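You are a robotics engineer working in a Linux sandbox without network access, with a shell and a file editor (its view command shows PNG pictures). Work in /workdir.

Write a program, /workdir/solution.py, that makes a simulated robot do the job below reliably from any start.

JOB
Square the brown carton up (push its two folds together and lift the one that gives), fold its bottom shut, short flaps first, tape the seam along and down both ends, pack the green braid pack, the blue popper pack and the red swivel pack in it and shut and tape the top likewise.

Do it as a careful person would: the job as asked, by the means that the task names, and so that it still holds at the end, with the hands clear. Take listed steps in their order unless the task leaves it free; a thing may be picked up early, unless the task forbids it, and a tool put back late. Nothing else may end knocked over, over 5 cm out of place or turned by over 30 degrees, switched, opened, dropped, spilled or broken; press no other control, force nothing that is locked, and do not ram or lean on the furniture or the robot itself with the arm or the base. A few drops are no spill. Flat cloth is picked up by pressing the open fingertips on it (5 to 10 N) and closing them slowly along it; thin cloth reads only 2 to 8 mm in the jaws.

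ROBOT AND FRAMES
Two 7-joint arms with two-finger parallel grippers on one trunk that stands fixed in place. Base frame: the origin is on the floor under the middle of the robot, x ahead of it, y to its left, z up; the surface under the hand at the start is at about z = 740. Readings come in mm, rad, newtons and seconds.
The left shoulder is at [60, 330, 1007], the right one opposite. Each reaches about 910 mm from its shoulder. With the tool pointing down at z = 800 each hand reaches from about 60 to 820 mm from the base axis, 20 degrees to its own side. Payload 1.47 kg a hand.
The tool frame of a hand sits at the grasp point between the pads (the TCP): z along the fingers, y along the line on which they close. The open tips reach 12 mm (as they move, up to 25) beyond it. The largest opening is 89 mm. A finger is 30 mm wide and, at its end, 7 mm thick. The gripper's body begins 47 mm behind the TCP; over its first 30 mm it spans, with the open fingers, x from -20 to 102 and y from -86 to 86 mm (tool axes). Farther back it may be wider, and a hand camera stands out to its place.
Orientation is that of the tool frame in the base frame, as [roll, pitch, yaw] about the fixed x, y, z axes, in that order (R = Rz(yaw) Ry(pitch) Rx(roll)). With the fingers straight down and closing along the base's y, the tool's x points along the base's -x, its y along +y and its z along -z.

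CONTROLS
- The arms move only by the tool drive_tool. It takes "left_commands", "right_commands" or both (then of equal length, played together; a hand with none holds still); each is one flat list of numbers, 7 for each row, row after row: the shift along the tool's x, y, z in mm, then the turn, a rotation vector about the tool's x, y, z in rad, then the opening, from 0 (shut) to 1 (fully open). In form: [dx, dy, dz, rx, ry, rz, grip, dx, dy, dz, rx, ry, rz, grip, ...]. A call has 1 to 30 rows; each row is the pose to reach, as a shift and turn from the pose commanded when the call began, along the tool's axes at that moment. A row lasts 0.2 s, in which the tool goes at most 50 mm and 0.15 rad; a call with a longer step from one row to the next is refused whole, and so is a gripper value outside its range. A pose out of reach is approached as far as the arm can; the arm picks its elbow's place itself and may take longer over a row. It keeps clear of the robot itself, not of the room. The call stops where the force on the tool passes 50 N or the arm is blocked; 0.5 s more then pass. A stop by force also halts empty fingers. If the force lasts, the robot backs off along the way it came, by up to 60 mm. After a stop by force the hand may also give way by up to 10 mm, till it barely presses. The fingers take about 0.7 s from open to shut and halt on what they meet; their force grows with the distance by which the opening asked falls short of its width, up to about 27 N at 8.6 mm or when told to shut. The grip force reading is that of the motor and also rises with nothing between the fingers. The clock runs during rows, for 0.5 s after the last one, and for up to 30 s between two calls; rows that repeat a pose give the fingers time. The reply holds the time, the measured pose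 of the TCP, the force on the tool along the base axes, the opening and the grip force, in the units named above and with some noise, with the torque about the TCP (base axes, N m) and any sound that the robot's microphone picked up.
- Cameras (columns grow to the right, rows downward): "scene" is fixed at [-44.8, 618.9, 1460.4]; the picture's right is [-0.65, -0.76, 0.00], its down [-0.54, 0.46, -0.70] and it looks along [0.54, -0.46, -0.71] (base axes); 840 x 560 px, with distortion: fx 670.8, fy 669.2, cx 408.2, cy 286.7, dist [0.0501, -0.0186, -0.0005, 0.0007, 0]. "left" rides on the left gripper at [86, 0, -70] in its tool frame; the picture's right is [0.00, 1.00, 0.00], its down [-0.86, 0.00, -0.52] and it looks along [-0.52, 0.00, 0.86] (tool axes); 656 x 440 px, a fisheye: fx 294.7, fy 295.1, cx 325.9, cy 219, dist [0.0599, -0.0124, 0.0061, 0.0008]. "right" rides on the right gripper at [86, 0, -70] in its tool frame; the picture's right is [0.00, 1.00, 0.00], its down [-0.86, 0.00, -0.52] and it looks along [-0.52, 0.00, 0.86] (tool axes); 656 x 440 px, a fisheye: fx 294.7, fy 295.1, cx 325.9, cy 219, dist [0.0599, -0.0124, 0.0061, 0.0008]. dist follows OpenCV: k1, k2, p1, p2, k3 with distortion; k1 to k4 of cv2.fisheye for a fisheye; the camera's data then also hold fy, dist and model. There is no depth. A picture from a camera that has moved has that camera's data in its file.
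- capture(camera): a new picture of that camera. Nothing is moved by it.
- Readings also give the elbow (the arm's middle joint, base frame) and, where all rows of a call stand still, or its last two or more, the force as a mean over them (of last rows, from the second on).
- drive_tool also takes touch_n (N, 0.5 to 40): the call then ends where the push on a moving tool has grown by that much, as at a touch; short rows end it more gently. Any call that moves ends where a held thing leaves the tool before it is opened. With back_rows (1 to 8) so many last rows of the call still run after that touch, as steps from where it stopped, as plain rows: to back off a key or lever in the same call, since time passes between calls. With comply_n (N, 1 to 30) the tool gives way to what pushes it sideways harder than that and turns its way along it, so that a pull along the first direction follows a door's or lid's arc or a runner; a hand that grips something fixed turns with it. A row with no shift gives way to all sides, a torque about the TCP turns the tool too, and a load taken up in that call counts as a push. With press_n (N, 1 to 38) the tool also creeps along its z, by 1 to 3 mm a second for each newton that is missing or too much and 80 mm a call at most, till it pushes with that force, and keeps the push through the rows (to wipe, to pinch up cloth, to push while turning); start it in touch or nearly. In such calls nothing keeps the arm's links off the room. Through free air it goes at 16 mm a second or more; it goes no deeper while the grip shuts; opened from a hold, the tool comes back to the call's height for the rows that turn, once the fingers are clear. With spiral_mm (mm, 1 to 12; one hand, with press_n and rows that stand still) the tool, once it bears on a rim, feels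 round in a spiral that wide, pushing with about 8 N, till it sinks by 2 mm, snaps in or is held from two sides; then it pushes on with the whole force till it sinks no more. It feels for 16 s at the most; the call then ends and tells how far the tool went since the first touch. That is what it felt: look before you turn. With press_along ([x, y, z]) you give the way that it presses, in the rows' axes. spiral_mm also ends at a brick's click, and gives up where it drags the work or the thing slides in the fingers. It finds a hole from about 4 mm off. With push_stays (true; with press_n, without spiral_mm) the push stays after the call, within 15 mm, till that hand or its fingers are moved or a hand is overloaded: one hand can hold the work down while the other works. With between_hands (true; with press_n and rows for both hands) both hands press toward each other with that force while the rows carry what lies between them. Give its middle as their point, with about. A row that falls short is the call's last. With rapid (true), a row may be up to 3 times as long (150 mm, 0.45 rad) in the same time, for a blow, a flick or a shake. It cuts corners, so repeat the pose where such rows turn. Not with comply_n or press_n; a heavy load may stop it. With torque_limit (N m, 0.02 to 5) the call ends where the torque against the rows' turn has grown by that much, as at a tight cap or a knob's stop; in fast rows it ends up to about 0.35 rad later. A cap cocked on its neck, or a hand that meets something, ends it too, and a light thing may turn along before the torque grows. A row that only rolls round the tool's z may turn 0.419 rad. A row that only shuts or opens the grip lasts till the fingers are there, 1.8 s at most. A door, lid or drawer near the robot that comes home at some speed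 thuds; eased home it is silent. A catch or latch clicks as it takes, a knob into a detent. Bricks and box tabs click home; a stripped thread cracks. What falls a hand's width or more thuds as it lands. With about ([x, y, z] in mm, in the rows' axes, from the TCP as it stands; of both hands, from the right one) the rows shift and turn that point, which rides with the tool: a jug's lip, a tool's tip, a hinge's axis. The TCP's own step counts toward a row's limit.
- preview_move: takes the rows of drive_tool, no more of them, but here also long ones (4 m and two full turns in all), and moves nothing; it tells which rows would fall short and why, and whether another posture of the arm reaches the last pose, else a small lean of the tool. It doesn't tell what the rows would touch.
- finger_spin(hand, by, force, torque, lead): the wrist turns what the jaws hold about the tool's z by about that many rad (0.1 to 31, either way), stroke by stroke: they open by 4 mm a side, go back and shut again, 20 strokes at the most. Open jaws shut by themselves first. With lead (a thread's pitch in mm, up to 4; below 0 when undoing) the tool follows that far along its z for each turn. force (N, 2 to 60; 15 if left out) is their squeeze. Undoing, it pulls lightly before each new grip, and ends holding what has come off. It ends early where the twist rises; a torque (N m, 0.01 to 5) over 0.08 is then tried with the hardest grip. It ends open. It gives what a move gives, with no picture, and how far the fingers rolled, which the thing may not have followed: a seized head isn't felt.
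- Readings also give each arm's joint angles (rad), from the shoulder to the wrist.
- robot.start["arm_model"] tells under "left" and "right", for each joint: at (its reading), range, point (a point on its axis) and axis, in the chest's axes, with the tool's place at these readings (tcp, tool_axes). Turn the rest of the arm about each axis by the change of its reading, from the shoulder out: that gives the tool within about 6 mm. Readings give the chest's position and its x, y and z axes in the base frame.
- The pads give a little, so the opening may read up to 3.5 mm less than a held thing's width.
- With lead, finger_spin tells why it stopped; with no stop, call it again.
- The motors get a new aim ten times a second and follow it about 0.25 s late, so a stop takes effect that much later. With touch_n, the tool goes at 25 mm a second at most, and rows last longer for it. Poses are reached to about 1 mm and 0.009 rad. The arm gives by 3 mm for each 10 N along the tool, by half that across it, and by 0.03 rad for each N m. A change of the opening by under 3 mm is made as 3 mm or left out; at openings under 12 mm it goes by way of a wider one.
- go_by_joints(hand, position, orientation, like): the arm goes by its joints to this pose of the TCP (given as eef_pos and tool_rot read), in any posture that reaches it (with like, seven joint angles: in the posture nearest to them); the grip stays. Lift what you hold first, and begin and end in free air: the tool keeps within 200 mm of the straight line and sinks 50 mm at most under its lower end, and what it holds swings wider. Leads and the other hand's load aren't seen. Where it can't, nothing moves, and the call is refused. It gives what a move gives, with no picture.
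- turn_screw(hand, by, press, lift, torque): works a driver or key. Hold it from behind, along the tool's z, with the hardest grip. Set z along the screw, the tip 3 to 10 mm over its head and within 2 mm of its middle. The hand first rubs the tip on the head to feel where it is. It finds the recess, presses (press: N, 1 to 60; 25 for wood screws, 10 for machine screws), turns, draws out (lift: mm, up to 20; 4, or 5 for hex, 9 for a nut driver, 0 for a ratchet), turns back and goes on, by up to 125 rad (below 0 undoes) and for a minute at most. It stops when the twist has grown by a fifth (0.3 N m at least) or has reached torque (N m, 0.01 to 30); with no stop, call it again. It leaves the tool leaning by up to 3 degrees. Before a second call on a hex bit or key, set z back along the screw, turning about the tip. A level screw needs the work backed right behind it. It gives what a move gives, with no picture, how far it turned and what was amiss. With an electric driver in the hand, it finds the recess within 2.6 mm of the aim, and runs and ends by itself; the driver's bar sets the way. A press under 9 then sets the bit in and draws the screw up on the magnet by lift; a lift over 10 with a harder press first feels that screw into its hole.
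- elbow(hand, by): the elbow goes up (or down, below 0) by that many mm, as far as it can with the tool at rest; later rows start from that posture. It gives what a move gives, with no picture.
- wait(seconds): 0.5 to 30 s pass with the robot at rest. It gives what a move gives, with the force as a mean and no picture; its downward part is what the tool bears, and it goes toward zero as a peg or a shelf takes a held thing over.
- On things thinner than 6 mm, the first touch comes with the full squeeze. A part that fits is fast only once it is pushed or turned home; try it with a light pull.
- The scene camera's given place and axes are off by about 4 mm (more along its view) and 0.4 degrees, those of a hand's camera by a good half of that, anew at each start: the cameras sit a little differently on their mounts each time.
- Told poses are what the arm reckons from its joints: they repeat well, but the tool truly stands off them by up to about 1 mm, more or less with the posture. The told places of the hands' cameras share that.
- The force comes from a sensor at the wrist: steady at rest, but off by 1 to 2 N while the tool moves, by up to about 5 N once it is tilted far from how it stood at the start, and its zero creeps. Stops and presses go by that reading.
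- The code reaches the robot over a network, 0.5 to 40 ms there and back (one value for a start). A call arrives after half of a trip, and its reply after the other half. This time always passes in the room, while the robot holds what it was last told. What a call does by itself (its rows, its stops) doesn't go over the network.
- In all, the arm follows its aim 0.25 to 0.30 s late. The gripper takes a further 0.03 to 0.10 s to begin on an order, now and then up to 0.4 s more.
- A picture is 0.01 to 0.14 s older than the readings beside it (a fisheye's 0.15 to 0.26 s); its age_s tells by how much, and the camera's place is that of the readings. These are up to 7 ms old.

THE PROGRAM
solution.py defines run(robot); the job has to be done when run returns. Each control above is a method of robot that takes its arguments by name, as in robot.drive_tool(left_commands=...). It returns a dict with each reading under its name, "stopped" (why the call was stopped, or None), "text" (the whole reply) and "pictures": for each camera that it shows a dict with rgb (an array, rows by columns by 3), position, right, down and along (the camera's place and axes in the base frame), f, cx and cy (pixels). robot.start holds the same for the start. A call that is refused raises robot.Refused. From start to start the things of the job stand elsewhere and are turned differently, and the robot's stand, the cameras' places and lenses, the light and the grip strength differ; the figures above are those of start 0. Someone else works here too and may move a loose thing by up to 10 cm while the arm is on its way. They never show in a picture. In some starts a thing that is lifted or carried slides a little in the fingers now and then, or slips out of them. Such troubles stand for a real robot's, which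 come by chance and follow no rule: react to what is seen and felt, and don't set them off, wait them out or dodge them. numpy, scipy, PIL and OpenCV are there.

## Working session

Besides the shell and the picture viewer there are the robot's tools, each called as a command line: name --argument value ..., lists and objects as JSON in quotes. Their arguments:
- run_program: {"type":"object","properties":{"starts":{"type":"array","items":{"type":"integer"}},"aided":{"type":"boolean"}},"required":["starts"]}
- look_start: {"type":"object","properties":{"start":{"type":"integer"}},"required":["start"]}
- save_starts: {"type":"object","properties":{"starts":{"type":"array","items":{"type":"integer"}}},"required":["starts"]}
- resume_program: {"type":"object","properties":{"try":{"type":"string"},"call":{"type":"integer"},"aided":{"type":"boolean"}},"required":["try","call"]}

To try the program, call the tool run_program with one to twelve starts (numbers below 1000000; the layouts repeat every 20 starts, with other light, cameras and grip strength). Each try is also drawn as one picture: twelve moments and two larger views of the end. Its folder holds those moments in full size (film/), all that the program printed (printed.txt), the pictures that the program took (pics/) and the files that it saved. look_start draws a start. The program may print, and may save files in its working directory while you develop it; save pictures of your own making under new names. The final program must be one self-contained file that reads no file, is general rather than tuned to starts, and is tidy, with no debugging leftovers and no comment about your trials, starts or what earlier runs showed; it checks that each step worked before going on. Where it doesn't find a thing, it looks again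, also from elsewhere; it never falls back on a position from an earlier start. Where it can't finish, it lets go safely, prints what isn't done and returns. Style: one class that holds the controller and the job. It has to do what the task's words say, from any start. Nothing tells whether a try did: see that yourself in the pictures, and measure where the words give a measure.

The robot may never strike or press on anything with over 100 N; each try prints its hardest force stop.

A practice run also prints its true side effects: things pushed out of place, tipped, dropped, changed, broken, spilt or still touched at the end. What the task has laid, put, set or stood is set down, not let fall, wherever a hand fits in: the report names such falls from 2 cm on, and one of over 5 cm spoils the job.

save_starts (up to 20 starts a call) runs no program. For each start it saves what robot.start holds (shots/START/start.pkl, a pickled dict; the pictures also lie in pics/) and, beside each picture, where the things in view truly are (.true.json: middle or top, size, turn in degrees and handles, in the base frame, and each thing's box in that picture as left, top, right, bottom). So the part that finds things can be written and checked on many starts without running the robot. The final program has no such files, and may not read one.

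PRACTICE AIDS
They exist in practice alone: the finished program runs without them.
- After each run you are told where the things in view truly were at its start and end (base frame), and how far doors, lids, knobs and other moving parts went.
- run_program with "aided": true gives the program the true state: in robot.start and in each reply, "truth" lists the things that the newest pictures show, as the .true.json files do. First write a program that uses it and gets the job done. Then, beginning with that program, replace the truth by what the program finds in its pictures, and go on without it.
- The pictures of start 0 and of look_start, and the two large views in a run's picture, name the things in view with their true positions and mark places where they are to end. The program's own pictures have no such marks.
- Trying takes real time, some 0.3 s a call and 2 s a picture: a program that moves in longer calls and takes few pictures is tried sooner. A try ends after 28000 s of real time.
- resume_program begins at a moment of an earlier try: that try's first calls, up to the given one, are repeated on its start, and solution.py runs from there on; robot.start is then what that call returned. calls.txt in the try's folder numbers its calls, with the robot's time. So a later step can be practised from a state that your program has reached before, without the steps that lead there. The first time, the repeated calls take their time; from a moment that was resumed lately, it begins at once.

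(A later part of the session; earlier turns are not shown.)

```bash
cd /workdir/src; cat a_head.py b_motion.py
```

```text
"""Squares a flat carton, shuts and tapes its bottom, packs three packs in it, shuts and tapes its top.

Lengths are in mm and angles in degrees; poses are 4 x 4 matrices in the base frame.
"""
import itertools
import time
from collections import namedtuple
from contextlib import suppress

import cv2
import numpy as np
from scipy.optimize import least_squares
from scipy.spatial.transform import Rotation

X, Y, Z = np.eye(3)
HANDS = ('left', 'right')
SIDE = {'left': 1, 'right': -1}
OTHER = {'left': 'right', 'right': 'left'}
TABLE = 740.
KNEE, LEAST_SUPPORT, LEAST_CONTRAST = 3., .05, .2
MOUNT_ERROR = np.array([2.5, 2.5, 5, .3, .3, .3])      # how far a hand's camera may be off, in shifts and turns
inv = np.linalg.inv
norm = np.linalg.norm


def sin(angle):
    return np.sin(np.radians(angle))


def cos(angle):
    return np.cos(np.radians(angle))


def unit(v):
    return np.asarray(v, float) / norm(v)


def wrap(angle, period=360):
    return (angle + period / 2) % period - period / 2


def rot(axis, angle):
    return Rotation.from_rotvec(unit(axis) * np.radians(angle)).as_matrix()


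def aim(z, x):
    """The orientation with this z axis and its x axis nearest to x."""
    z = unit(z)
    x = unit(x - z * np.dot(x, z))
    return np.column_stack([x, np.cross(z, x), z])


def pose(p, R=np.eye(3)):
    T = np.eye(4)
    T[:3, :3], T[:3, 3] = R, p
    return T


def small_poses(rows):
    """Poses from rows of three shifts and three turns."""
    rows = np.reshape(rows, (-1, 6))
    poses = np.tile(np.eye(4), (len(rows), 1, 1))
    poses[:, :3, :3], poses[:, :3, 3] = Rotation.from_rotvec(np.radians(rows[:, 3:])).as_matrix(), rows[:, :3]
    return poses


def flat_pose(x, y, yaw, z=TABLE):
    return pose([x, y, z], rot(Z, yaw))


def heading(T):
    return np.degrees(np.arctan2(T[1, 0], T[0, 0]))


def shift(v, T):
    return pose(v) @ T


def place(T, points):
    return np.asarray(points, float) @ T[:3, :3].T + T[:3, 3]


def touching(point, R, spot=(0, 0, 25)):
    """The pose that puts a spot of the tool (the tip of the shut fingers) on a point."""
    return pose(point - R @ spot, R)


def viewing(camera, target, up):
    """The pose in which the hand's camera looks from one point at another."""
    R = aim(np.subtract(target, camera), up) @ aim([-.516, 0, .857], X).T
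    return touching(camera, R, (86, 0, -70))


def blend(A, B, t):
    turn = Rotation.from_matrix(A[:3, :3].T @ B[:3, :3]).as_rotvec()
    return pose(A[:3, 3] + t * (B[:3, 3] - A[:3, 3]), A[:3, :3] @ Rotation.from_rotvec(t * turn).as_matrix())


def steps_between(A, B, step, turn):
    angle = np.degrees(Rotation.from_matrix(A[:3, :3].T @ B[:3, :3]).magnitude())
    return max(1, int(np.ceil(max(norm(B[:3, 3] - A[:3, 3]) / step, angle / turn) - 1e-6)))


def refine(way, step, turn):
    """The same way through poses that lie at most a step and a turn apart."""
    poses = [way[0]]
    for A, B in zip(way, way[1:]):
        n = steps_between(A, B, step, turn)
        poses += [blend(A, B, k / n) for k in range(1, n + 1)]
    return poses


def moved(A, B, period=180):
    """One measure of shift and turn on the table."""
    return norm((A - B)[:2, 3]) + 2 * abs(wrap(heading(A) - heading(B), period))


def slanted(angle):
    """Fingers that point down and, by an angle, ahead; the camera is on their upper side."""
    return aim([sin(angle), 0, -cos(angle)], [cos(angle), 0, sin(angle)])


def outline(T, size):
    """Points round the foot of a block."""
    corners = np.array([[1, 1, 0], [-1, 1, 0], [-1, -1, 0], [1, -1, 0]]) * size / 2
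    return place(T, np.linspace(corners, np.roll(corners, 1, 0), 60).reshape(-1, 3))


def carried(T, balls):
    return np.hstack([place(T, balls[:, :3]), balls[:, 3:]])


def gap(balls, others):
    """The least distance from each set of balls to other balls."""
    return (norm(balls[:, :, None, :3] - others[..., :3], axis=3) - balls[:, :, None, 3] - others[..., 3]).min((1, 2), initial=999)


UPRIGHT = slanted(0)
NOTHING = np.zeros((0, 4))

# Balls (x, y, z, radius) that fill the gripper, in the tool frame.
GRIPPER_BALLS = np.array([[0, 0, -247, 50], [0, 0, -185, 42], [0, 0, -120, 48], [0, 28, -70, 32], [0, -28, -70, 32],
                          [90, 0, -82, 20], [-42, 0, -99, 22]], float)

# The mast between the arms, with its head.
MAST_BALLS = np.array([[-100, 0, z, 35] for z in range(800, 1500, 70)] + [[-80, 0, 1540, 60], [-10, 0, 1530, 60]], float)

# The flat carton: its two folds, from the middle of its lower long wall, and the angle of its end walls.
LEFT_FOLD, RIGHT_FOLD, FLAT = 120., -289., 2.
# The squared carton, from its middle: x across the seam, y along it, z toward the top.
HALF_WIDTH, HALF_LENGTH, HALF_HEIGHT = 88.3, 123.3, 52.3
SHORT_HINGE, SHORT_FLAP = np.array([0, 120., 46.5]), 85.
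LONG_HINGE, LONG_FLAP = np.array([86., 0, 50.5]), 86.
MIDDLE_HEIGHT = {0: 52.3, 90: 88., 180: 136., 270: 88.}     # over the table, by its roll about the seam's axis
TAPING_YAW = -30.

# The tape gun as it lies: x from the handle to the head, z up from its middle plane.
GUN_LEVEL, HANDLE_WIDTH = TABLE + 29, 24.
ROLLER, ROLLER_RADIUS = np.array([142., -50, 0]), 12.5
GUN_GRASP, STEEP_GRASP = pose([-52, -17, 3], slanted(42)), pose([-62, -17, 6], slanted(12))
GUN_BALLS = np.array([[142, -50, 0, 26], [100, -30, 0, 30], [36, 35, 0, 38], [36, -13, 0, 38], [60, 11, 0, 38], [12, 11, 0, 38],
                      [-50, -17, 0, 20], [-95, -17, 0, 20], [-138, -17, 0, 20]], float)

BOARD, BOARD_SIZE = TABLE + 14, (170, 280, 14)
PACKS = {'green': (85, 52, 30), 'blue': (135, 42, 32), 'red': (72, 48, 26)}
FINGER_ROOM, FLOOR = 21., 7.6
# A pack's berth: the hand's turn, lean and place in the carton, and how far the pack's middle lies ahead of the fingers.
Berth = namedtuple('Berth', 'turn lean x y ahead')
BERTHS = {'green': Berth(90, 0, 0, -54, -20), 'blue': Berth(0, 0, -24, 13, 22), 'red': Berth(-90, 15, 0, 53, -22)}


# A colour: weights of the logarithms of red, green and blue, their least sum, and how telling the colour is.
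COLOURS = {'brown': ((1, 0, -1), .25, 1), 'white': ((-1, 0, 1), -.3, 1), 'green': ((-.6, 1, -.4), .2, 2),
           'blue': ((-.6, -.4, 1), .3, 2), 'red': ((1, -1, 0), .6, 2)}
# Edges (two ends each) and faces (a corner and two sides each) of a colour.
Shape = namedtuple('Shape', 'edges faces colour')


def block(size, colour, at=(0, 0, 0)):
    """A block that stands on a point."""
    sides, corner = np.diag(size), np.subtract(at, [size[0] / 2, size[1] / 2, 0])
    edges, faces = [], []
    for k in range(3):
        a, b, c = np.roll(sides, k, 0)
        edges += [[corner + i * b + j * c, corner + a + i * b + j * c] for i in (0, 1) for j in (0, 1)]
        faces += [[corner + i * a, b, c] for i in (0, 1)]
    return Shape(edges, faces, colour)


def circle(x, y, z, radius, count=24):
    points = [[x + radius * cos(a), y + radius * sin(a), z] for a in np.linspace(0, 360, count + 1)]
    return list(zip(points, points[1:]))


def gun_shape(flipped=False):
    """The tape gun with its roll on top or, flipped about its handle, with its side plate on top."""
    if flipped:
        edges, faces, colour = block((112, 23, 20), 'red', (-97, -17, -18))
        plate = [[x, y, 27] for x, y in ((-41, -2), (-41, -59), (67, -59), (147, 16), (140, 22), (100, 10))]
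        rings = [edge for radius in (54.5, 37) for edge in circle(36, -45, 22, radius) if edge[0][1] + edge[1][1] < -125]
        return Shape(edges + rings + list(zip(plate, plate[1:] + plate[:1])), faces + [[[19, -77, 22], 34 * X, 17 * Y]], colour)
    edges, faces, colour = block((128, 23, 20), 'red', (-89, -17, -8))
    rings = circle(36, 11, 24, 54.5) + circle(36, 11, 24, 37) + circle(36, 11, 30, 14, 12) + circle(142, -50, 25, 12, 8)
    return Shape(edges + rings, faces + [[[9, -16, 24], 54 * X, 54 * Y]], colour)


def carton_shape(roll, wall, flaps):
    """The carton over the point of the table under its middle, by the angles of its walls and flaps."""
    across, along = 3.5 + 85 * sin(wall), np.array([0, 121.5 + 2 * sin(wall), 0])
    front = np.array([across, 85 * cos(wall), 0])
    walls = ((-front - along, front - along), (front + along, along - front), (along - front, -front - along), (front - along, front + along))
    edges, faces = [], []
    for k, (a, b) in enumerate(walls):
        run, height = unit(b - a), (SHORT_HINGE if k < 2 else LONG_HINGE)[2] * Z
        edges.append([a - 47 * Z, a + 47 * Z])
        faces.append([a - height, b - a, 2 * height])
        for end, angles in flaps.items():
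            hinge = end * (height + 1.5 * sin(angles[k]) * Z)
            c, d = a + hinge + 3 * run, b + hinge - 3 * run
            flap = (85.5 + 2 * sin(angles[k])) * (end * Z * cos(angles[k]) + np.cross(Z, run) * sin(angles[k]))
            edges += [[c, d], [c, c + flap], [d, d + flap]] + [[c + flap, d + flap]] * int(angles[k] < 85)
            faces.append([c, d - c, flap])
    R, middle = rot(Y, roll), (across if roll % 180 else MIDDLE_HEIGHT[roll]) * Z
    return Shape(np.array(edges) @ R.T + middle, np.array(faces) @ R.T + [middle, 0 * Z, 0 * Z], 'brown')


class CartonPacker:
    """The controller of both arms and the job. A step that fails raises RuntimeError."""

    def __init__(self, robot):
        self.robot = robot
        self.state = dict(robot.start)
        self.arm_model = robot.start['arm_model']
        self.chest = np.array(robot.start['chest position'], float)
        self.aimed = {hand: self.at(hand) for hand in HANDS}
        self.grip = {hand: 1. for hand in HANDS}
        self.load = {hand: None for hand in HANDS}            # balls that fill what a hand holds
        self.mount = {hand: np.eye(4) for hand in HANDS}      # corrects the told pose of a hand's camera
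        self.white = {}                                       # how a hand's camera shows white
        self.spot, self.back = None, (550, 150)               # where to work; where the free part of the table ends
        self.box = self.gun = self.board = None               # poses on the table
        self.roll, self.wall = 90, FLAT
        self.flaps = {end: np.zeros(4) for end in (-1, 1)}    # bottom and top: two short flaps, two long ones
        self.packs, self.size = {}, dict(PACKS)               # the packs still to be packed, and their sizes as they lie
        self.gun_grasp, self.gun_home, self.flipped = GUN_GRASP, None, False
        self.lifted, self.taken_from = None, {}               # the last pack lifted; where each hand took its load
        self.attempt = 0                                      # at the present step; each looks from elsewhere

    # ------------------------------------------------------------------ readings and moves

    def call(self, control, **arguments):
        reply = getattr(self.robot, control)(**arguments)
        self.state.update(reply)
        return reply

    def at(self, hand):
        return pose(self.state[hand + '_eef_pos'], Rotation.from_euler('xyz', self.state[hand + '_tool_rot']).as_matrix())

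    def joints(self, hand):
        return np.array(self.state[hand + '_joint angles'], float)

    def force(self, hand):
        return np.array(self.state[hand + '_ft_force'], float)

    def row(self, hand, T):
        T = inv(self.aimed[hand]) @ T
        return [*T[:3, 3].tolist(), *Rotation.from_matrix(T[:3, :3]).as_rotvec().tolist(), float(self.grip[hand])]

    def drive(self, ways, step=40, turn=8, rest=0, loose=False, **options):
        """Moves hands together, each through its poses; a loose move may fall short. Gives True if a touch ended it."""
        hands, rows = list(ways), []
        ways = [[self.aimed[hand], *np.reshape(ways[hand], (-1, 4, 4))] for hand in hands]
        for legs in zip(*[zip(way, way[1:]) for way in ways]):
            n = max(steps_between(A, B, step, turn) for A, B in legs)
            rows += [[blend(A, B, k / n) for A, B in legs] for k in range(1, n + 1)]
        rows += rows[-1:] * rest
        while rows:
            commands = {hand + '_commands': [v for row in rows[:30] for v in self.row(hand, row[i])] for i, hand in enumerate(hands)}
            reply = self.call('drive_tool', **commands, **options)
            stop = reply['stopped'] or ('out of reach' if 'out of reach' in reply['text'] else '')
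            if not stop:
                self.aimed.update(zip(hands, rows[:30][-1]))
                rows = rows[30:]
                continue
            self.aimed.update({hand: self.at(hand) for hand in hands})
            if 'as much as was asked' in reply['text']:
                return True
            if loose and stop == 'out of reach':
                break
            if 'left the tool' not in stop or any(self.load[hand] is not None and hand + ' hand' in stop for hand in hands):
                raise RuntimeError('a move was stopped: ' + stop)
            nearest = np.argmin([norm(row[0][:3, 3] - self.aimed[hands[0]][:3, 3]) for row in rows[:30]])
            rows = rows[min(nearest + 1, len(rows) - 1):]
            return self.drive({hand: [row[i] for row in rows] for i, hand in enumerate(hands)}, step, turn, 0, loose, **options)
        return False

    def nudge(self, hand, by, **options):
        return self.drive({hand: shift(by, self.aimed[hand])}, **options)

    def set_grip(self, **openings):
        self.grip.update(openings)
        self.drive({hand: self.aimed[hand] for hand in openings}, rest=1)

    def pushing(self, hand, direction, zero):
        return (zero - self.force(hand)) @ direction

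    def push(self, hand, direction, force, reach, zero=None, give=.6):
        """Goes on along a direction until the hand pushes with a force. Gives False if it meets nothing."""
        zero = self.force(hand) if zero is None else zero
        end = shift(reach * direction, self.aimed[hand])
        if self.pushing(hand, direction, zero) < 2:
            self.drive({hand: end}, step=2.5, touch_n=2.5)
        for _ in range(12):
            missing = force - self.pushing(hand, direction, zero)
            if abs(missing) < .8 + force / 20:
                return True
            if (self.at(hand) - end)[:3, 3] @ direction > -.5 and missing > 0:
                return False
            self.nudge(hand, np.clip(give * missing, -6, 6) * direction, step=3, rest=1)
        return False

    def press(self, hand, force):
        """Presses down from where the hand is; the push stays till it moves again."""
        self.drive({hand: self.aimed[hand]}, rest=8, press_n=force, press_along=(-self.aimed[hand][2, :3]).tolist(), push_stays=True)

    def travel(self, hand, way, obstacles=NOTHING):
        """Brings a hand through free air to the start of a way, in a posture that suits the whole way."""
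        around = self.arm_balls(OTHER[hand])
        others, self.aimed[hand] = np.vstack([around, obstacles]), self.at(hand)
        cost, passed = self.follow(hand, self.joints(hand)[None], [self.aimed[hand], way[0]], around)
        straight = max(cost[0], self.follow(hand, passed[:, -1], way, others)[0][0])
        if not (self.free(hand, passed, around)[0] and self.in_reach(hand, way)):
            straight = np.inf
        if straight > .9:
            costs, passed = self.postures(hand, way, others)
            targets = passed[:, 0]
            for attempt in range(10):
                best = np.argmin(costs + .06 * np.abs(targets - self.joints(hand)).sum(1))
                if costs[best] > straight - .3:
                    break
                if costs[best] > 12 or attempt == 9:
                    raise RuntimeError(f'the {hand} arm finds no way')
                route = self.route(hand, targets[best], around, attempt)
                if route:
                    if self.swing(hand, route) and self.in_reach(hand, way):
                        break
                    straight = np.inf
                costs = costs + (np.abs(targets - targets[best]).max(1) < .4)
        self.drive({hand: way[0]})

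    def in_reach(self, hand, way):
        rows = [v for T in way for v in self.row(hand, T)]
        return 'fall short' not in self.robot.preview_move(**{hand + '_commands': rows})['text']

    def swing(self, hand, route):
        """Goes through postures by the joints. Gives False if the robot refuses or picks another posture."""
        for posture in route:
            (p,), (R,) = self.forward(hand, posture[None])[:2]
            try:
                reply = self.call('go_by_joints', hand=hand, position=p.tolist(), like=posture.tolist(),
                                  orientation=Rotation.from_matrix(R).as_euler('xyz').tolist())
            except self.robot.Refused:
                return False
            self.aimed[hand] = self.at(hand)
            if reply['stopped']:
                raise RuntimeError('a move was stopped: ' + reply['stopped'])
            if np.abs(self.joints(hand) - posture).max() > .4:
                return False
        return True

    def approach(self, plan, look, obstacles=NOTHING):
        """Brings the hands to the start of their planned ways and looks again, until the thing has stayed where it was."""
        for _ in range(4):
            for hand, way in plan().items():
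                self.travel(hand, way, obstacles)
            if look() < 12:
                return plan()
        raise RuntimeError('a thing is not where it was seen')

    def grasp(self, hand, plan, look, width):
        """Follows a thing down to the second pose of the planned way and shuts the fingers on it. Gives the way."""
        for _ in range(4):
            way = self.approach(plan, look)[hand]
            self.drive({hand: shift(35 * Z, way[1])})
            if look() < 12:
                break
            self.drive({hand: way[0]})
        else:
            raise RuntimeError('a thing is not where it was seen')
        way = plan()[hand]
        self.drive({hand: shift(30 * Z, way[1])})
        if self.drive({hand: way[1]}, step=5, touch_n=7):
            raise RuntimeError('the fingers did not get round the thing')
        self.set_grip(**{hand: 0 if hand == 'left' else (width - 6) / 89})
        if abs(self.state[hand + '_opening'] - width + 1.5) > 3:
            raise RuntimeError('the thing is not in the fingers')
        self.taken_from[hand] = way[1]
        return way

    def put_back(self, hand):
        """Sets what a hand holds down where it was taken from."""
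        self.travel(hand, [shift(260 * Z, self.taken_from[hand]), self.taken_from[hand]])
        if hand == 'left':
            self.check_gun()
        home = self.taken_from[hand]
        self.drive({hand: shift(14 * Z, home)}, step=25, rest=1)
        if not self.push(hand, -Z, 4, 30):
            raise RuntimeError('nothing was felt under the thing')
        self.load[hand] = None
        self.set_grip(**{hand: min(1, (self.state[hand + '_opening'] + 30) / 89)})
        self.nudge(hand, -40 * home[:3, 2], step=10)
        self.nudge(hand, 150 * Z + 25 * home[:3, 2], loose=True)

    def back_off(self):
        """Lifts the hands clear after a failure; the gun goes first, as its tape may still hold on to the carton."""
        self.call('wait', seconds=1)
        for hand in HANDS:
            self.aimed[hand], opening = self.at(hand), self.state[hand + '_opening']
            if opening < 89 * self.grip[hand] + 2:
                self.load[hand] = None
            elif self.load[hand] is None:
                self.set_grip(**{hand: min(1, (opening + 8) / 89)})
        for hands in [HANDS] if self.load['left'] is None else [['left'], ['right']]:
            for lift, backward in ((12, 1), (300, 0)):
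                self.drive({hand: shift(np.clip(1080 - T[2, 3], 0, lift) * (Z - backward * T[:3, 2]), T)
                            for hand, T in self.aimed.items() if hand in hands}, step=lift / 20 + 3, loose=True)
```

```bash
cd /workdir/src; cat c_arms.py; cat g_run.py y_final.py
```

```text
    # ------------------------------------------------------------------ arm postures

    def forward(self, hand, Q):
        """For rows of joint angles: the tool's place and axes, and each joint's point and axis."""
        model, n = self.arm_model[hand], len(Q)
        R, t = np.tile(np.eye(3), (n, 1, 1)), np.tile(self.chest, (n, 1))
        points, axes = np.zeros((2, n, 7, 3))
        for j in range(7):
            axis, point = unit(model['axis'][j]), np.array(model['point'][j])
            points[:, j], axes[:, j] = R @ point + t, R @ axis
            K, angle = np.cross(np.eye(3), axis), (Q[:, j] - model['at'][j])[:, None, None]
            R = R @ (np.eye(3) + np.sin(angle) * K + (1 - np.cos(angle)) * (K @ K))
            t = points[:, j] - R @ point
        return R @ np.array(model['tcp']) + t, R @ np.array(model['tool_axes']).T, points, axes

    def solve(self, hand, T, Q, rounds):
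        """Moves rows of joint angles toward a pose by least steps, as the arm does; also gives what is left."""
        low, high = np.array(self.arm_model[hand]['range']).T
        for k in range(rounds + 1):
            p, R, points, axes = self.forward(hand, Q)
            error = np.hstack([(T[:3, 3] - p) / 300, Rotation.from_matrix(T[:3, :3] @ R.transpose(0, 2, 1)).as_rotvec()])
            if k == rounds:
                return Q, np.abs(error).max(1)
            J = np.concatenate([np.cross(axes, p[:, None] - points) / 300, axes], 2)
            step = (J @ np.linalg.solve(J.transpose(0, 2, 1) @ J + .001 * np.eye(6), error[..., None]))[..., 0]
            Q = np.clip(Q + step * np.minimum(1, .4 / (np.abs(step).max(1, keepdims=True) + 1e-9)), low, high)

    def balls(self, hand, Q):
        """Balls that fill the arm from the upper arm to the fingers, and its load, for rows of joint angles."""
        p, R, points, axes = self.forward(hand, Q)
        shoulder, upper, elbow, wrist = (points[:, j] for j in (1, 2, 3, 4))
        along = axes[:, 4] * np.sign(np.sum(axes[:, 4] * (wrist - elbow), 1, keepdims=True))
        centres = [shoulder + t * (upper - shoulder) for t in (.35, .7)] + [elbow]
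        centres += [wrist - back * along for back in (280, 200, 130, 65, 0)]
        fingers = [[0, side * 42 * self.grip[hand], -8, 20] for side in (-1, 1)]
        held = np.vstack([GRIPPER_BALLS, fingers, NOTHING if self.load[hand] is None else self.load[hand]])
        centres = np.concatenate([np.stack(centres, 1), p[:, None] + held[:, :3] @ R.transpose(0, 2, 1)], 1)
        radii = np.concatenate([[62, 62, 68, 56, 52, 52, 55, 55], held[:, 3]])
        return np.concatenate([centres, np.broadcast_to(radii[:, None], (len(Q), len(radii), 1))], 2)

    def arm_balls(self, hand):
        return self.balls(hand, self.joints(hand)[None])[0]

    def own_gap(self, hand, balls):
        """How far the wrist, the hand and its load keep from the arm's own base and upper arm."""
        base = np.array([[self.chest[0] + 60, 330 * SIDE[hand], z, 70] for z in (820, 910, 1000)])
        return np.minimum(gap(balls[:, 6:], base), gap(balls[:, 8:], balls[:, None, :3]))

    def strain(self, hand, Q, others):
        """How bad postures are: near a joint's end, twisted, folded tight, low, or near the robot or other balls."""
        low, high = np.array(self.arm_model[hand]['range']).T
        balls = self.balls(hand, Q)
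        cost = 10 * np.maximum(.3 - np.minimum(Q - low, high - Q).min(1), 0)
        cost += np.maximum(np.abs(Q[:, [0, 2]]) - 1.8, 0) @ [2, 1] + np.maximum(-Q[:, 5] - .5, 0) / 2
        cost += 3 * np.maximum(.75 - Q[:, 3], 0) + 5 * np.maximum(Q[:, 3] - 2.7, 0)
        cost += np.maximum(1200 - balls[:, 2, 2], 0) / 300 + np.maximum(TABLE + 150 - (balls[:, :8, 2] - balls[:, :8, 3]).min(1), 0) / 40
        mast = gap(balls, MAST_BALLS)
        for distance, margin in ((mast, 50), (self.own_gap(hand, balls), 30), (gap(balls[:, :10], others), 70), (gap(balls[:, 10:], others), 12)):
            cost += np.maximum(margin - distance, 0) / 30
        return cost + np.maximum(20 - mast, 0) / 10

    def follow(self, hand, Q, way, others):
        """Follows a way from several postures: the worst strain of each, and the postures passed."""
        worst, passed = np.zeros(len(Q)), []
        for T in refine(way, 45, 10):
            before, (Q, error) = Q, self.solve(hand, T, Q, 3)
            cost = self.strain(hand, Q, others) + 200 * np.maximum(error - .004, 0)
            worst = np.maximum(worst, cost + 10 * np.maximum(np.abs(Q - before).max(1) - .4, 0))
            passed.append(Q)
        return worst, np.stack(passed, 1)

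    def postures(self, hand, way, others):
        """Postures at the start of a way: their worst strain along it and the postures they pass, best first."""
        seeds = np.random.default_rng(0).uniform([-2, -1.2, -2, .8, -2.6, -1.2, -2.6], [2, 1.2, 2, 2.6, 2.6, 2.4, 2.6], (150, 7))
        seeds[:40] = self.joints(hand) + (seeds[:40] - seeds.mean(0)) / 2
        Q, error = self.solve(hand, way[0], seeds, 25)
        cost, passed = self.follow(hand, Q[error < max(.003, error.min() + 1e-6)], way, others)
        order = np.argsort(cost)
        return cost[order], passed[order]

    def free(self, hand, paths, around):
        """Whether paths of postures keep their distance from everything, or at least as much as their ends do."""
        Q = paths.reshape(-1, 7)
        balls = self.balls(hand, Q)
        x, y, z, radius = np.moveaxis(balls, 2, 0)
        behind = np.maximum.reduce([self.back[0] + .3 * (z - TABLE) - x, np.abs(y - self.back[1]) - 290, z - 1040]) - radius
        aside = np.minimum.reduce([800 - np.abs(y), x + 200, 1650 - z])
        spare = np.array([(z - radius).min(1) - TABLE - 85, behind.min(1), aside.min(1), self.carton_gap(balls) - 30, gap(balls, around) - 25,
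                          gap(balls, MAST_BALLS) - 15, self.own_gap(hand, balls) - 10, 300 * (2.8 - Q[:, 3])])
        spare = np.minimum(spare, 0).reshape(-1, *paths.shape[:2])
        return (spare.min(2) > spare[..., [0, -1]].min(2) - 6).all(0)

    def route(self, hand, target, around, attempt):
        """Postures that lead through free air to a target, by a detour if need be; none if there is no such route."""
        here, (low, high) = self.joints(hand), np.array(self.arm_model[hand]['range']).T
        aside = np.random.default_rng(attempt).normal(0, 1, (600, 7)) * np.linspace(.1 * attempt, 1.3, 600)[:, None]
        vias = np.clip((here + target) / 2 + aside, low + .25, high - .25)
        for via in np.split(vias[np.argsort(norm(vias - here, axis=1) + norm(vias - target, axis=1))], 30):
            paths = np.concatenate([np.linspace(here, via, 24, axis=1), np.linspace(via, target, 24, axis=1)], 1)
            for middle in via[self.free(hand, paths, around)]:
                return [q for a, b in ((here, middle), (middle, target)) for q in np.linspace(a, b, int(np.abs(b - a).max() / .8) + 2)[1:]]
        return []

    # ------------------------------------------------------------------ the job

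    def steps(self):
        return [('finding the things', lambda: self.spot is not None or self.survey()),
                ('squaring the carton', self.square),
                ('folding the bottom', lambda: self.fold(180)),
                ('taping the bottom', lambda: self.tape(180)),
                ('standing it upright', lambda: self.turn_to(0)),
                *[(f'packing the {colour} pack', lambda colour=colour: self.pack(colour)) for colour in PACKS],
                ('folding the top', lambda: self.fold(0)),
                ('taping the top', lambda: self.tape(0)),
                ('putting the tape gun in its place', lambda: self.lay_gun(0))]

    def let_go(self):
        """Gets clear after a failure and puts back what the hands hold."""
        self.back_off()
        for hand in HANDS:
            if self.load[hand] is not None:
                self.put_back(hand)

    def persist(self, step):
        """Tries a step several times. Gives what went wrong at last, or None."""
        for self.attempt in range(6):
            try:
                if self.attempt:
                    self.let_go()
                    self.survey()
                step()
                return None
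            except (RuntimeError, self.robot.Refused) as error:
                trouble = error
        return trouble

    def work(self):
        steps = self.steps()
        for done, (_, step) in enumerate(steps):
            trouble = self.persist(step)
            if trouble:
                with suppress(RuntimeError, self.robot.Refused):
                    self.let_go()
                    if self.gun_home is not None:
                        self.lay_gun(0)
                print(f'Stopped because {trouble}. Not done: ' + '; '.join(name for name, _ in steps[done:]) + '.')
                return
        print('The carton is packed and taped.')


def run(robot):
    CartonPacker(robot).work()
```

```bash
cd /workdir/src; cat d_vision.py
```

```text
    # ------------------------------------------------------------------ pictures

    def picture(self, hand):
        return self.call('capture', camera=hand)['pictures'][hand]

    def look(self, hand, target):
        """A picture from a hand at rest, with its edges and the part that the robot hides in front of a target."""
        time.sleep(.4)
        view = dict(self.picture(hand), hand=hand, evidence={})
        view['told'] = pose(view['position'], np.transpose([view['right'], view['down'], view['along']]))
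        view['camera'], view['rays'] = view['told'] @ self.mount[hand], self.rays(view)
        view['range'], half = norm(target - view['position']), self.state[hand + '_opening'] / 2
        own = [[x, side * (half + out), z - (z > 0) * half ** 2 / 170, radius] for side in (-1, 1)
               for x, out, z, radius in ((9, 4, 17, 13), (0, 4, 14, 16), (0, 6, 0, 17), (0, 9, -18, 20), (0, 17, -42, 24))]
        own += [[0, y, -75, 42] for y in (-50, -25, 0, 25, 50)]
        other = self.arm_balls(OTHER[hand])
        other = other[norm(other[:, :3] - view['position'], axis=1) < view['range']]
        view['clear'] = view['rays'][..., 2] > cos(61)
        for *centre, radius in carried(inv(view['camera']), np.vstack([carried(self.at(hand), np.array(own)), other])):
            view['clear'] &= view['rays'] @ centre < np.sqrt(max(np.dot(centre, centre) - radius ** 2, 0))
        view['edges'] = self.edge_maps(view)
        light = np.log(cv2.GaussianBlur(view['rgb'].astype(np.float32), None, 1) + 6)
        view['tint'] = light - self.white.setdefault(hand, self.neutral(light))
        return view

    @staticmethod
    def neutral(light):
        """A camera's colour cast, from a wide view: its bright parts that are least brown are floor and walls."""
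        light = light[::3, 110:-110:3].reshape(-1, 3)
        light = light[light.sum(1) > np.median(light.sum(1))]
        order = np.argsort(light @ [1, 0, -1])
        return np.median(light[order[len(order) // 20:len(order) // 4]], 0)

    @staticmethod
    def bent(view, angle):
        """How far from the picture's middle, in focal lengths, the fisheye shows what lies at an angle (rad) to its axis."""
        k, square = np.float32(view['dist']), angle * angle
        return angle * (1 + square * (k[0] + square * (k[1] + square * (k[2] + square * k[3]))))

    def rays(self, view):
        """Each pixel's line of sight, along the camera's axes."""
        rows, columns = np.indices(view['rgb'].shape[:2])
        u, v = (columns - view['cx']) / view['f'], (rows - view['cy']) / view['fy']
        radius, angles = np.hypot(u, v) + 1e-9, np.linspace(0, 1.5, 300)
        angle = np.interp(radius, self.bent(view, angles), angles)
        return np.dstack([u / radius * np.sin(angle), v / radius * np.sin(angle), np.cos(angle)]).astype(np.float32)

    def pixels(self, view, x, y, z):
        """The columns and rows of points given along the camera's axes."""
        radius = np.sqrt(x * x + y * y) + 1e-6
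        scale = self.bent(view, np.minimum(np.arctan2(radius, z), 1.5)) / radius
        return view['cx'] + view['f'] * scale * x, view['cy'] + view['fy'] * scale * y

    def sample(self, view, image, points):
        """An image's values at points of the room."""
        u, v = self.pixels(view, *place(inv(view['camera']), points).T[:, None].astype(np.float32))
        return cv2.remap(image.astype(np.float32), u, v, cv2.INTER_LINEAR)[0]

    def calibrate(self, views):
        """Corrects how the cameras sit on the hands, so that the lines of sight to spots seen twice meet."""
        sift, pairs = cv2.SIFT_create(1200, contrastThreshold=.015), []
        for view in views:
            spots, view['looks'] = sift.detectAndCompute(cv2.cvtColor(view['rgb'], cv2.COLOR_RGB2GRAY), view['clear'].astype(np.uint8))
            spots = np.float32([[spot.pt for spot in spots]]) - .25
            rays = cv2.remap(view['rays'], spots, None, cv2.INTER_LINEAR)[0].astype(float)
            view['spots'] = rays / norm(rays, axis=1, keepdims=True)
        for a, b in itertools.combinations(views, 2):
            alike = [(best.queryIdx, best.trainIdx) for best, second in cv2.BFMatcher().knnMatch(a['looks'], b['looks'], 2)
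                     if best.distance < .8 * second.distance]
            if len(alike) > 15 and norm(a['position'] - b['position']) > 60:
                pairs.append((a, b, a['spots'][np.transpose(alike)[0]], b['spots'][np.transpose(alike)[1]]))

        def misses(errors):
            self.mount = dict(zip(HANDS, small_poses(errors.reshape(2, 6) * MOUNT_ERROR)))
            for view in views:
                view['camera'] = view['told'] @ self.mount[view['hand']]
            angles = []
            for a, b, A, B in pairs:
                A, B, base = A @ a['camera'][:3, :3].T, B @ b['camera'][:3, :3].T, unit((b['camera'] - a['camera'])[:3, 3])
                angles.append(np.cross(A, B) @ base / np.sqrt(2.001 - (A @ base) ** 2 - (B @ base) ** 2))
            return np.concatenate(angles)
        errors = np.zeros(12)
        for scale in (.006, .0015) if pairs else ():
            fair = np.abs(misses(errors)) < 5 * scale
            errors = least_squares(lambda errors: np.append(misses(errors)[fair] / scale, errors), errors, loss='cauchy').x
            misses(errors)

    # ------------------------------------------------------------------ shapes in pictures

    @staticmethod
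    def edge_maps(view):
        """For eight directions, how clearly an edge of brightness or colour runs through each pixel."""
        red, green, blue = np.moveaxis(np.log(view['rgb'].astype(np.float32) + 15), 2, 0)
        image = cv2.GaussianBlur(np.dstack([(red + green + blue) / 3, red - blue, 2 * (red - green)]), None, .7)
        slopes, maps = [cv2.Sobel(image, -1, 1 - k, k) for k in (0, 1)], []
        rows, columns = np.mgrid[-7:8, -7:8]
        for angle in np.arange(8) * 22.5:
            c, s = float(cos(angle)), float(sin(angle))
            streak = np.exp(-((c * columns + s * rows) / 5) ** 2 - ((c * rows - s * columns) / .7) ** 2)
            maps.append(norm(cv2.filter2D(c * slopes[1] - s * slopes[0], -1, streak / streak.sum()), axis=2))
        maps = np.dstack(maps)
        return maps / (maps + np.float32(KNEE * np.median(maps[view['clear']])))

    @staticmethod
    def coloured(view, colour):
        weights, least, worth = COLOURS[colour]
        return cv2.morphologyEx(np.float32(worth * (view['tint'] @ weights > least)), cv2.MORPH_CLOSE, np.ones((7, 7)))

    def evidence(self, view, colour, blur):
        """The edge maps less their surroundings and, as a ninth map, the colour; all widened by a blur in mm."""
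        if (colour, blur) not in view['evidence']:
            sigma = max(.5, blur * view['f'] / view['range'])
            edges = cv2.GaussianBlur(view['edges'], None, sigma) - cv2.GaussianBlur(view['edges'], None, 4 + 2 * sigma)
            maps = np.dstack([edges, cv2.GaussianBlur(self.coloured(view, colour), None, sigma) - .7])
            view['evidence'][colour, blur] = np.pad(maps * view['clear'][..., None], ((1, 1), (1, 1), (0, 0))).astype(np.float16)
        return view['evidence'][colour, blur]

    @staticmethod
    def in_sight(points, faces, camera):
        """Which points no face hides."""
        normals = np.cross(faces[:, 1], faces[:, 2])
        into = inv(np.stack([faces[:, 1], faces[:, 2], normals / norm(normals, axis=1, keepdims=True)], 2))
        near, far = np.einsum('fij,fj->fi', into, camera - faces[:, 0]), np.einsum('fij,pfj->pfi', into, points[:, None] - faces[:, 0])
        behind = far[..., 2] * np.sign(near[:, 2]) < -1.5
        through = near[:, :2] + (far[..., :2] - near[:, :2]) * (near[:, 2] / np.where(behind, near[:, 2] - far[..., 2], 1))[..., None]
        return ~(behind & (np.abs(through - .5) < .501).all(2)).any(1)

    def marks(self, view, shape, T, spacing):
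        """Points on the edges and faces that a shape shows to the camera: their places, directions (none on faces) and weights."""
        edges, faces, camera = np.array(shape.edges, float), np.array(shape.faces, float), place(inv(T), view['camera'][:3, 3])
        lengths = norm(edges[:, 1] - edges[:, 0], axis=1)
        counts = np.ceil(lengths / spacing).astype(int)
        owner, share = np.repeat(np.arange(len(edges)), counts), np.concatenate([(np.arange(n) + .5) / n for n in counts])
        runs = (edges[:, 1] - edges[:, 0])[owner]
        points = edges[owner, 0] + share[:, None] * runs
        seen = self.in_sight(points, faces, camera)
        points, runs, owner = points[seen], runs[seen] / lengths[owner[seen], None], owner[seen]
        sights = np.float32((points - camera) / norm(points - camera, axis=1, keepdims=True))
        across = np.float32(np.cross(runs, sights) + 1e-9)
        weights = (lengths / counts)[owner] * norm(across, axis=1)
        across, scale = across / norm(across, axis=1, keepdims=True), float(norm(camera))
        apart = (1 - sights @ sights.T) * float(scale / spacing) ** 2 + (across @ sights.T * scale / 4) ** 2 + 4 - 4 * (across @ across.T) ** 2
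        weights /= np.maximum(np.exp(-np.minimum(apart, 20)) @ np.float32(weights) / (2.5 * spacing), 1)    # edges in one line count once
        patches = np.array(list(itertools.product([1], (.15, .5, .85), (.15, .5, .85)))) @ faces
        areas = np.abs(((patches - camera) * np.cross(faces[:, 1], faces[:, 2])[:, None]).sum(2)) / norm(patches - camera, axis=2)
        seen = self.in_sight(np.vstack(patches), faces, camera)
        patches, areas = np.vstack(patches)[seen], (areas.ravel() * lengths.sum() / areas.sum() / 5)[seen]
        return np.vstack([points, patches]), np.vstack([runs, 0 * patches]), np.append(weights, areas)

    def match(self, view, colour, marks, poses, blur):
        """For each pose and mark, how well the picture bears it out."""
        points, runs, weights = marks
        poses = (inv(view['camera']) @ poses)[:, :3].astype(np.float32)
        local = poses[..., :3] @ points.T.astype(np.float32) + poses[..., 3:]
        u, v = self.pixels(view, *local.transpose(1, 0, 2))
        ahead = self.pixels(view, *(local + poses[..., :3] @ runs.T.astype(np.float32)).transpose(1, 0, 2))
        layer = np.where(runs.any(1), np.rint(np.arctan2(ahead[1] - v, ahead[0] - u) * (8 / np.pi)).astype(int) % 8, 8)
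        maps = self.evidence(view, colour, blur)
        return maps[np.clip(v + 1.5, 0, len(maps) - 1).astype(int), np.clip(u + 1.5, 0, maps.shape[1] - 1).astype(int), layer] * weights

    def score(self, views, shape, T, blur=1.5):
        """How well the pictures bear out a shape at a pose."""
        return sum(self.match(view, shape.colour, self.marks(view, shape, T, 6), T[None], blur).sum() for view in views)

    def support(self, views, shape, T):
        """The score per length of the edges that the pictures could show."""
        shown = .25 * sum(norm(np.subtract(*edge)) for edge in shape.edges)
        for view in views:
            points, runs, weights = self.marks(view, shape, T, 6)
            shown += self.sample(view, view['clear'], place(T, points)) @ (weights * runs.any(1))
        return self.score(views, shape, T, 1) / shown

    def fit(self, views, shape, start, spread):
        """The pose of a shape that suits the pictures best, within a spread (three shifts, three turns) of a start."""
        size = np.ptp(np.reshape(shape.edges, (-1, 3)), axis=0).max()
        chance, spread, per_mm = np.random.default_rng(0), np.array(spread, float), np.repeat([.8, 100 / size], 3)
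        blurs = [blur for blur in (10, 6, 3) if blur < spread.max() / 8] + [1.5, 1.5, 1.5]
        count = int(np.clip(3 * np.prod(np.maximum(spread / per_mm / blurs[0], 1)), 600, 40000))
        tries, best = chance.uniform(-1, 1, (count, 6)) * spread, start
        for stage, blur in enumerate(blurs):
            poses, scores = start @ small_poses(tries), 0
            for view in views:
                marks = self.marks(view, shape, best, size / (9 if len(tries) > 2000 else 25))
                scores = scores + np.concatenate([self.match(view, shape.colour, marks, poses[k:k + 1000], blur).sum(1)
                                                  for k in range(0, len(poses), 1000)])
            order = np.argsort(-scores)
            if stage == len(blurs) - 1:
                return start @ small_poses(tries[order[:20]].mean(0))[0]
            distinct = order[np.sort(np.unique(np.rint(tries[order] / per_mm / blur / 2), return_index=True, axis=0)[1])]
            kept = tries[distinct[:60 >> stage if stage < len(blurs) - 2 else 1]]
            best, jitter = poses[order[0]], chance.normal(0, 1, (600, 6)) * np.minimum(spread, blur * per_mm)
            tries = np.vstack([kept, np.resize(kept, (600, 6)) + jitter])

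    # ------------------------------------------------------------------ finding

    def seek(self, views, name, guesses, reach, turn):
        """Of some guesses (a shape and a pose each), the one that suits best after a search round it: its number and pose."""
        fits = [(k, self.fit(views, shape, T, (span, span, 0, 0, 0, angle)))
                for k, (shape, T) in enumerate(guesses) for span, angle in ((12, 4), (reach, turn))]
        best, T = max(fits, key=lambda fit: self.score(views, guesses[fit[0]][0], fit[1]))
        shape = guesses[best][0]
        if self.support(views, shape, T) < LEAST_SUPPORT * COLOURS[shape.colour][2]:
            raise RuntimeError(f'the {name} is not found')
        return best, T

    def survey(self):
        """Looks over the table from above, at each attempt from elsewhere, and finds the things on it."""
        views, first = [], self.spot is None
        for hand, y in (('right', -150), ('left', 300)):
            side, aside = SIDE[hand], 60 * (self.attempt % 3)
            sights = [([390, y + 140 * side, 1230], [500, y - 140 * side, TABLE], Z),
                      ([470, y + 90 * side, 1260], [480, y + 60 * side, TABLE], rot(Z, 70 * side)[:, 0])] * first
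            sights += [([360 + aside, y + 60 * side, 1250], [560, y + 60 * side, TABLE], X), ([480, y + aside * side, 1300], [500, y, TABLE], X)]
            self.nudge(hand, max(1120 - self.at(hand)[2, 3], 0) * Z, loose=True)
            self.grip[hand] = 1
            for camera, target, up in sights:
                self.travel(hand, [viewing(camera, target, up)])
                views.append(self.look(hand, np.array(target)))
        if first:
            self.calibrate(views)
            self.find_things(views[2:4] + views[6:])
        else:
            self.find_again(views)

    def find_things(self, views):
        """Finds all things for the first time and picks a spot for the work."""
        self.box = self.seek(views, 'carton', [(carton_shape(90, FLAT, self.flaps), flat_pose(510, 150, 0))], 220, 45)[1]
        self.gun = self.seek(views[2:], 'tape gun', [(gun_shape(), flat_pose(540, 500, 0, GUN_LEVEL))], 250, 60)[1]
        for colour, size in PACKS.items():
            self.packs[colour] = self.seek(views[:2], colour + ' pack', [(block(size, colour), flat_pose(500, -200, 0, BOARD))], 250, 90)[1]
        under = flat_pose(*np.mean([T[:2, 3] for T in self.packs.values()], 0), 0)
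        self.board = self.seek(views[:2], 'board', [(block(BOARD_SIZE, 'white'), under)], 70, 90)[1]
        rim, (x, y) = Shape([[-300 * Y, 300 * Y]], [[-300 * Y, 30 * X, 600 * Y]], 'brown'), self.box[:2, 3]
        edge = self.fit(views, rim, flat_pose(x - 200, 100, 0), (120, 0, 0, 0, 0, 2))[0, 3]
        beside_board = outline(self.board, BOARD_SIZE)[:, 1].max() + 168
        self.spot, self.back = np.array([max(edge + 122, min(x - 20, 450)), min(max(100, beside_board), y + 20)]), (x + 150, y)

    def find_again(self, views):
        """Finds the things after a failure, when they may have been pushed or have fallen."""
        states = self.likely_states()
        best, self.box = self.seek(views, 'carton', [(carton_shape(*state, self.flaps), self.box) for state in states], 220, 45)
        self.roll, self.wall = states[best]
        guesses = [(gun_shape(flipped), flat_pose(self.back[0] - 50, self.back[1] + 270, yaw, GUN_LEVEL))
                   for flipped in (False, True) for yaw in range(0, 360, 90)]
        best, self.gun = self.seek(views[2:], 'tape gun', guesses, 320, 45)
        self.flipped = best > 3
        for colour in self.packs:
            with suppress(RuntimeError):
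                self.seek_pack(views[:2], colour, 300)

    def likely_states(self):
        """The rolls and wall angles that a failed step may have left the carton with."""
        if self.roll == 90 and not self.flaps[-1].any():
            return [(90, wall) for wall in (FLAT, 15, 30, 45, 60, 75, 90, 105)] + [(180, 90)]
        return [((self.roll + turn) % 360, 90) for turn in ((0, -90, 90) if len(self.packs) == len(PACKS) else (0,))]

    def find_box(self, hands=HANDS):
        """Like the other finders, gives how far the thing was from where it was thought to be."""
        known = self.box
        self.seek_box(hands)
        return moved(known, self.box)

    def seek_box(self, hands):
        views = [self.look(hand, np.append(self.box[:2, 3], (TABLE + 2 * self.carton_top()) / 3)) for hand in hands]
        self.box = self.seek(views, 'carton', [(carton_shape(self.roll, self.wall, self.flaps), self.box)], 110, 25)[1]
        return views

    def watch(self, hands=HANDS, measure=None):
        """Looks at the carton from over its ends and may take a measure of it. Gives the pictures."""
        middle = np.append(self.box[:2, 3], self.carton_top())
        for hand in hands:
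            side, self.grip[hand] = SIDE[hand], 1
            turn = rot(Z, side * max(side * heading(self.box), -5))
            sight = viewing(middle + turn @ [-30 - 50 * (self.attempt % 2), 220 * side, 270], middle - 110 * Z, Z)
            if steps_between(self.aimed[hand], sight, 25, 6) > 1:
                self.travel(hand, [sight])
        views = self.seek_box(hands)
        if measure:
            measure(views)
            self.box = self.fit(views, carton_shape(self.roll, self.wall, self.flaps), self.box, (8, 8, 0, 0, 0, 2))
        return views

    def measure_wall(self, views):
        guesses = [(wall, self.box @ pose(85 * (cos(wall) - cos(self.wall)) * Y)) for wall in np.arange(max(self.wall - 20, FLAT), self.wall + 20)]
        self.wall, self.box = max(guesses, key=lambda guess: self.score(views, carton_shape(90, guess[0], self.flaps), guess[1]))

    def measure_flaps(self, views, which):
        flaps = self.flaps[self.upper_end()]
        for k in which:
            scores, expected = {}, flaps[k]
            for angle in range(0, 91 if k < 2 else 67, 3):
                flaps[k] = angle
                scores[angle] = self.score(views, carton_shape(self.roll, 90, self.flaps), self.box, 2) - min(abs(angle - expected), 30) / 2
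            flaps[k] = max(scores, key=scores.get)

    def tape_contrast(self, view, y, z=0):
        """How much more orange than the card beside them both sides of the seam are, at a place on the lid or an end wall."""
        points = [[x * side, y + step * (z == 0), z + step * (z < 0)]
                  for xs in ((5, 11), (42, 50)) for side in (-1, 1) for x in xs for step in range(-6, 7, 2)]
        tints = self.sample(view, view['tint'] @ [1, 0, -1], place(self.lid(), points)).reshape(2, 2, -1)
        return np.median(tints[0], 1).min() - np.median(tints[1])

    def find_gun(self):
        known = self.gun
        self.gun = self.seek([self.look('left', known[:3, 3])], 'tape gun', [(gun_shape(self.flipped), known)], 110, 40)[1]
        return moved(known, self.gun)

    def check_gun(self):
        """Measures how the gun sits in the fingers."""
        known = self.at('left') @ inv(self.gun_grasp)
        views = [self.look('left', place(known, [36, 11, 24]))]
        gun = max([self.fit(views, gun_shape(), known, spread) for spread in ((10, 1, 8, 0, 8, 0), (20, 1, 35, 0, 22, 0))],
                  key=lambda T: self.score(views, gun_shape(), T))
        if self.support(views, gun_shape(), gun) < LEAST_SUPPORT:
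            raise RuntimeError('the tape gun is not seen in the fingers')
        self.gun_grasp = inv(gun) @ self.at('left')
        self.taken_from['left'] = self.gun @ self.gun_grasp

    def on_board(self, T, inset):
        return (np.abs(place(inv(self.board), T[:3, 3])) < np.divide(BOARD_SIZE, 2) - inset)[:2].all()

    def seek_pack(self, views, colour, reach):
        """A pack that was lifted may have fallen on another side, so that its sizes come in another order."""
        known, sizes = self.packs[colour], [PACKS[colour]]
        if colour == self.lifted:
            sizes = [size for size in itertools.permutations(PACKS[colour]) if size[0] > size[1]]
        for level in (BOARD, TABLE):
            guesses = [(block(size, colour), flat_pose(*known[:2, 3], heading(known), level)) for size in sizes]
            best, T = self.seek(views, colour + ' pack', guesses, reach, 90)
            if self.on_board(T, -5):
                break
        self.packs[colour], self.size[colour] = T, sizes[best]

    def find_pack(self, colour):
        """Finds a pack, and the board and the other packs if they are in sight."""
        known = self.packs[colour]
        views = [self.look('right', known[:3, 3])]
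        with suppress(RuntimeError):
            self.board = self.seek(views, 'board', [(block(BOARD_SIZE, 'white'), self.board)], 110, 30)[1]
        self.seek_pack(views, colour, 110)
        for other in [other for other in self.packs if other != colour]:
            with suppress(RuntimeError):
                self.seek_pack(views, other, 110)
        return moved(known, self.packs[colour])
```

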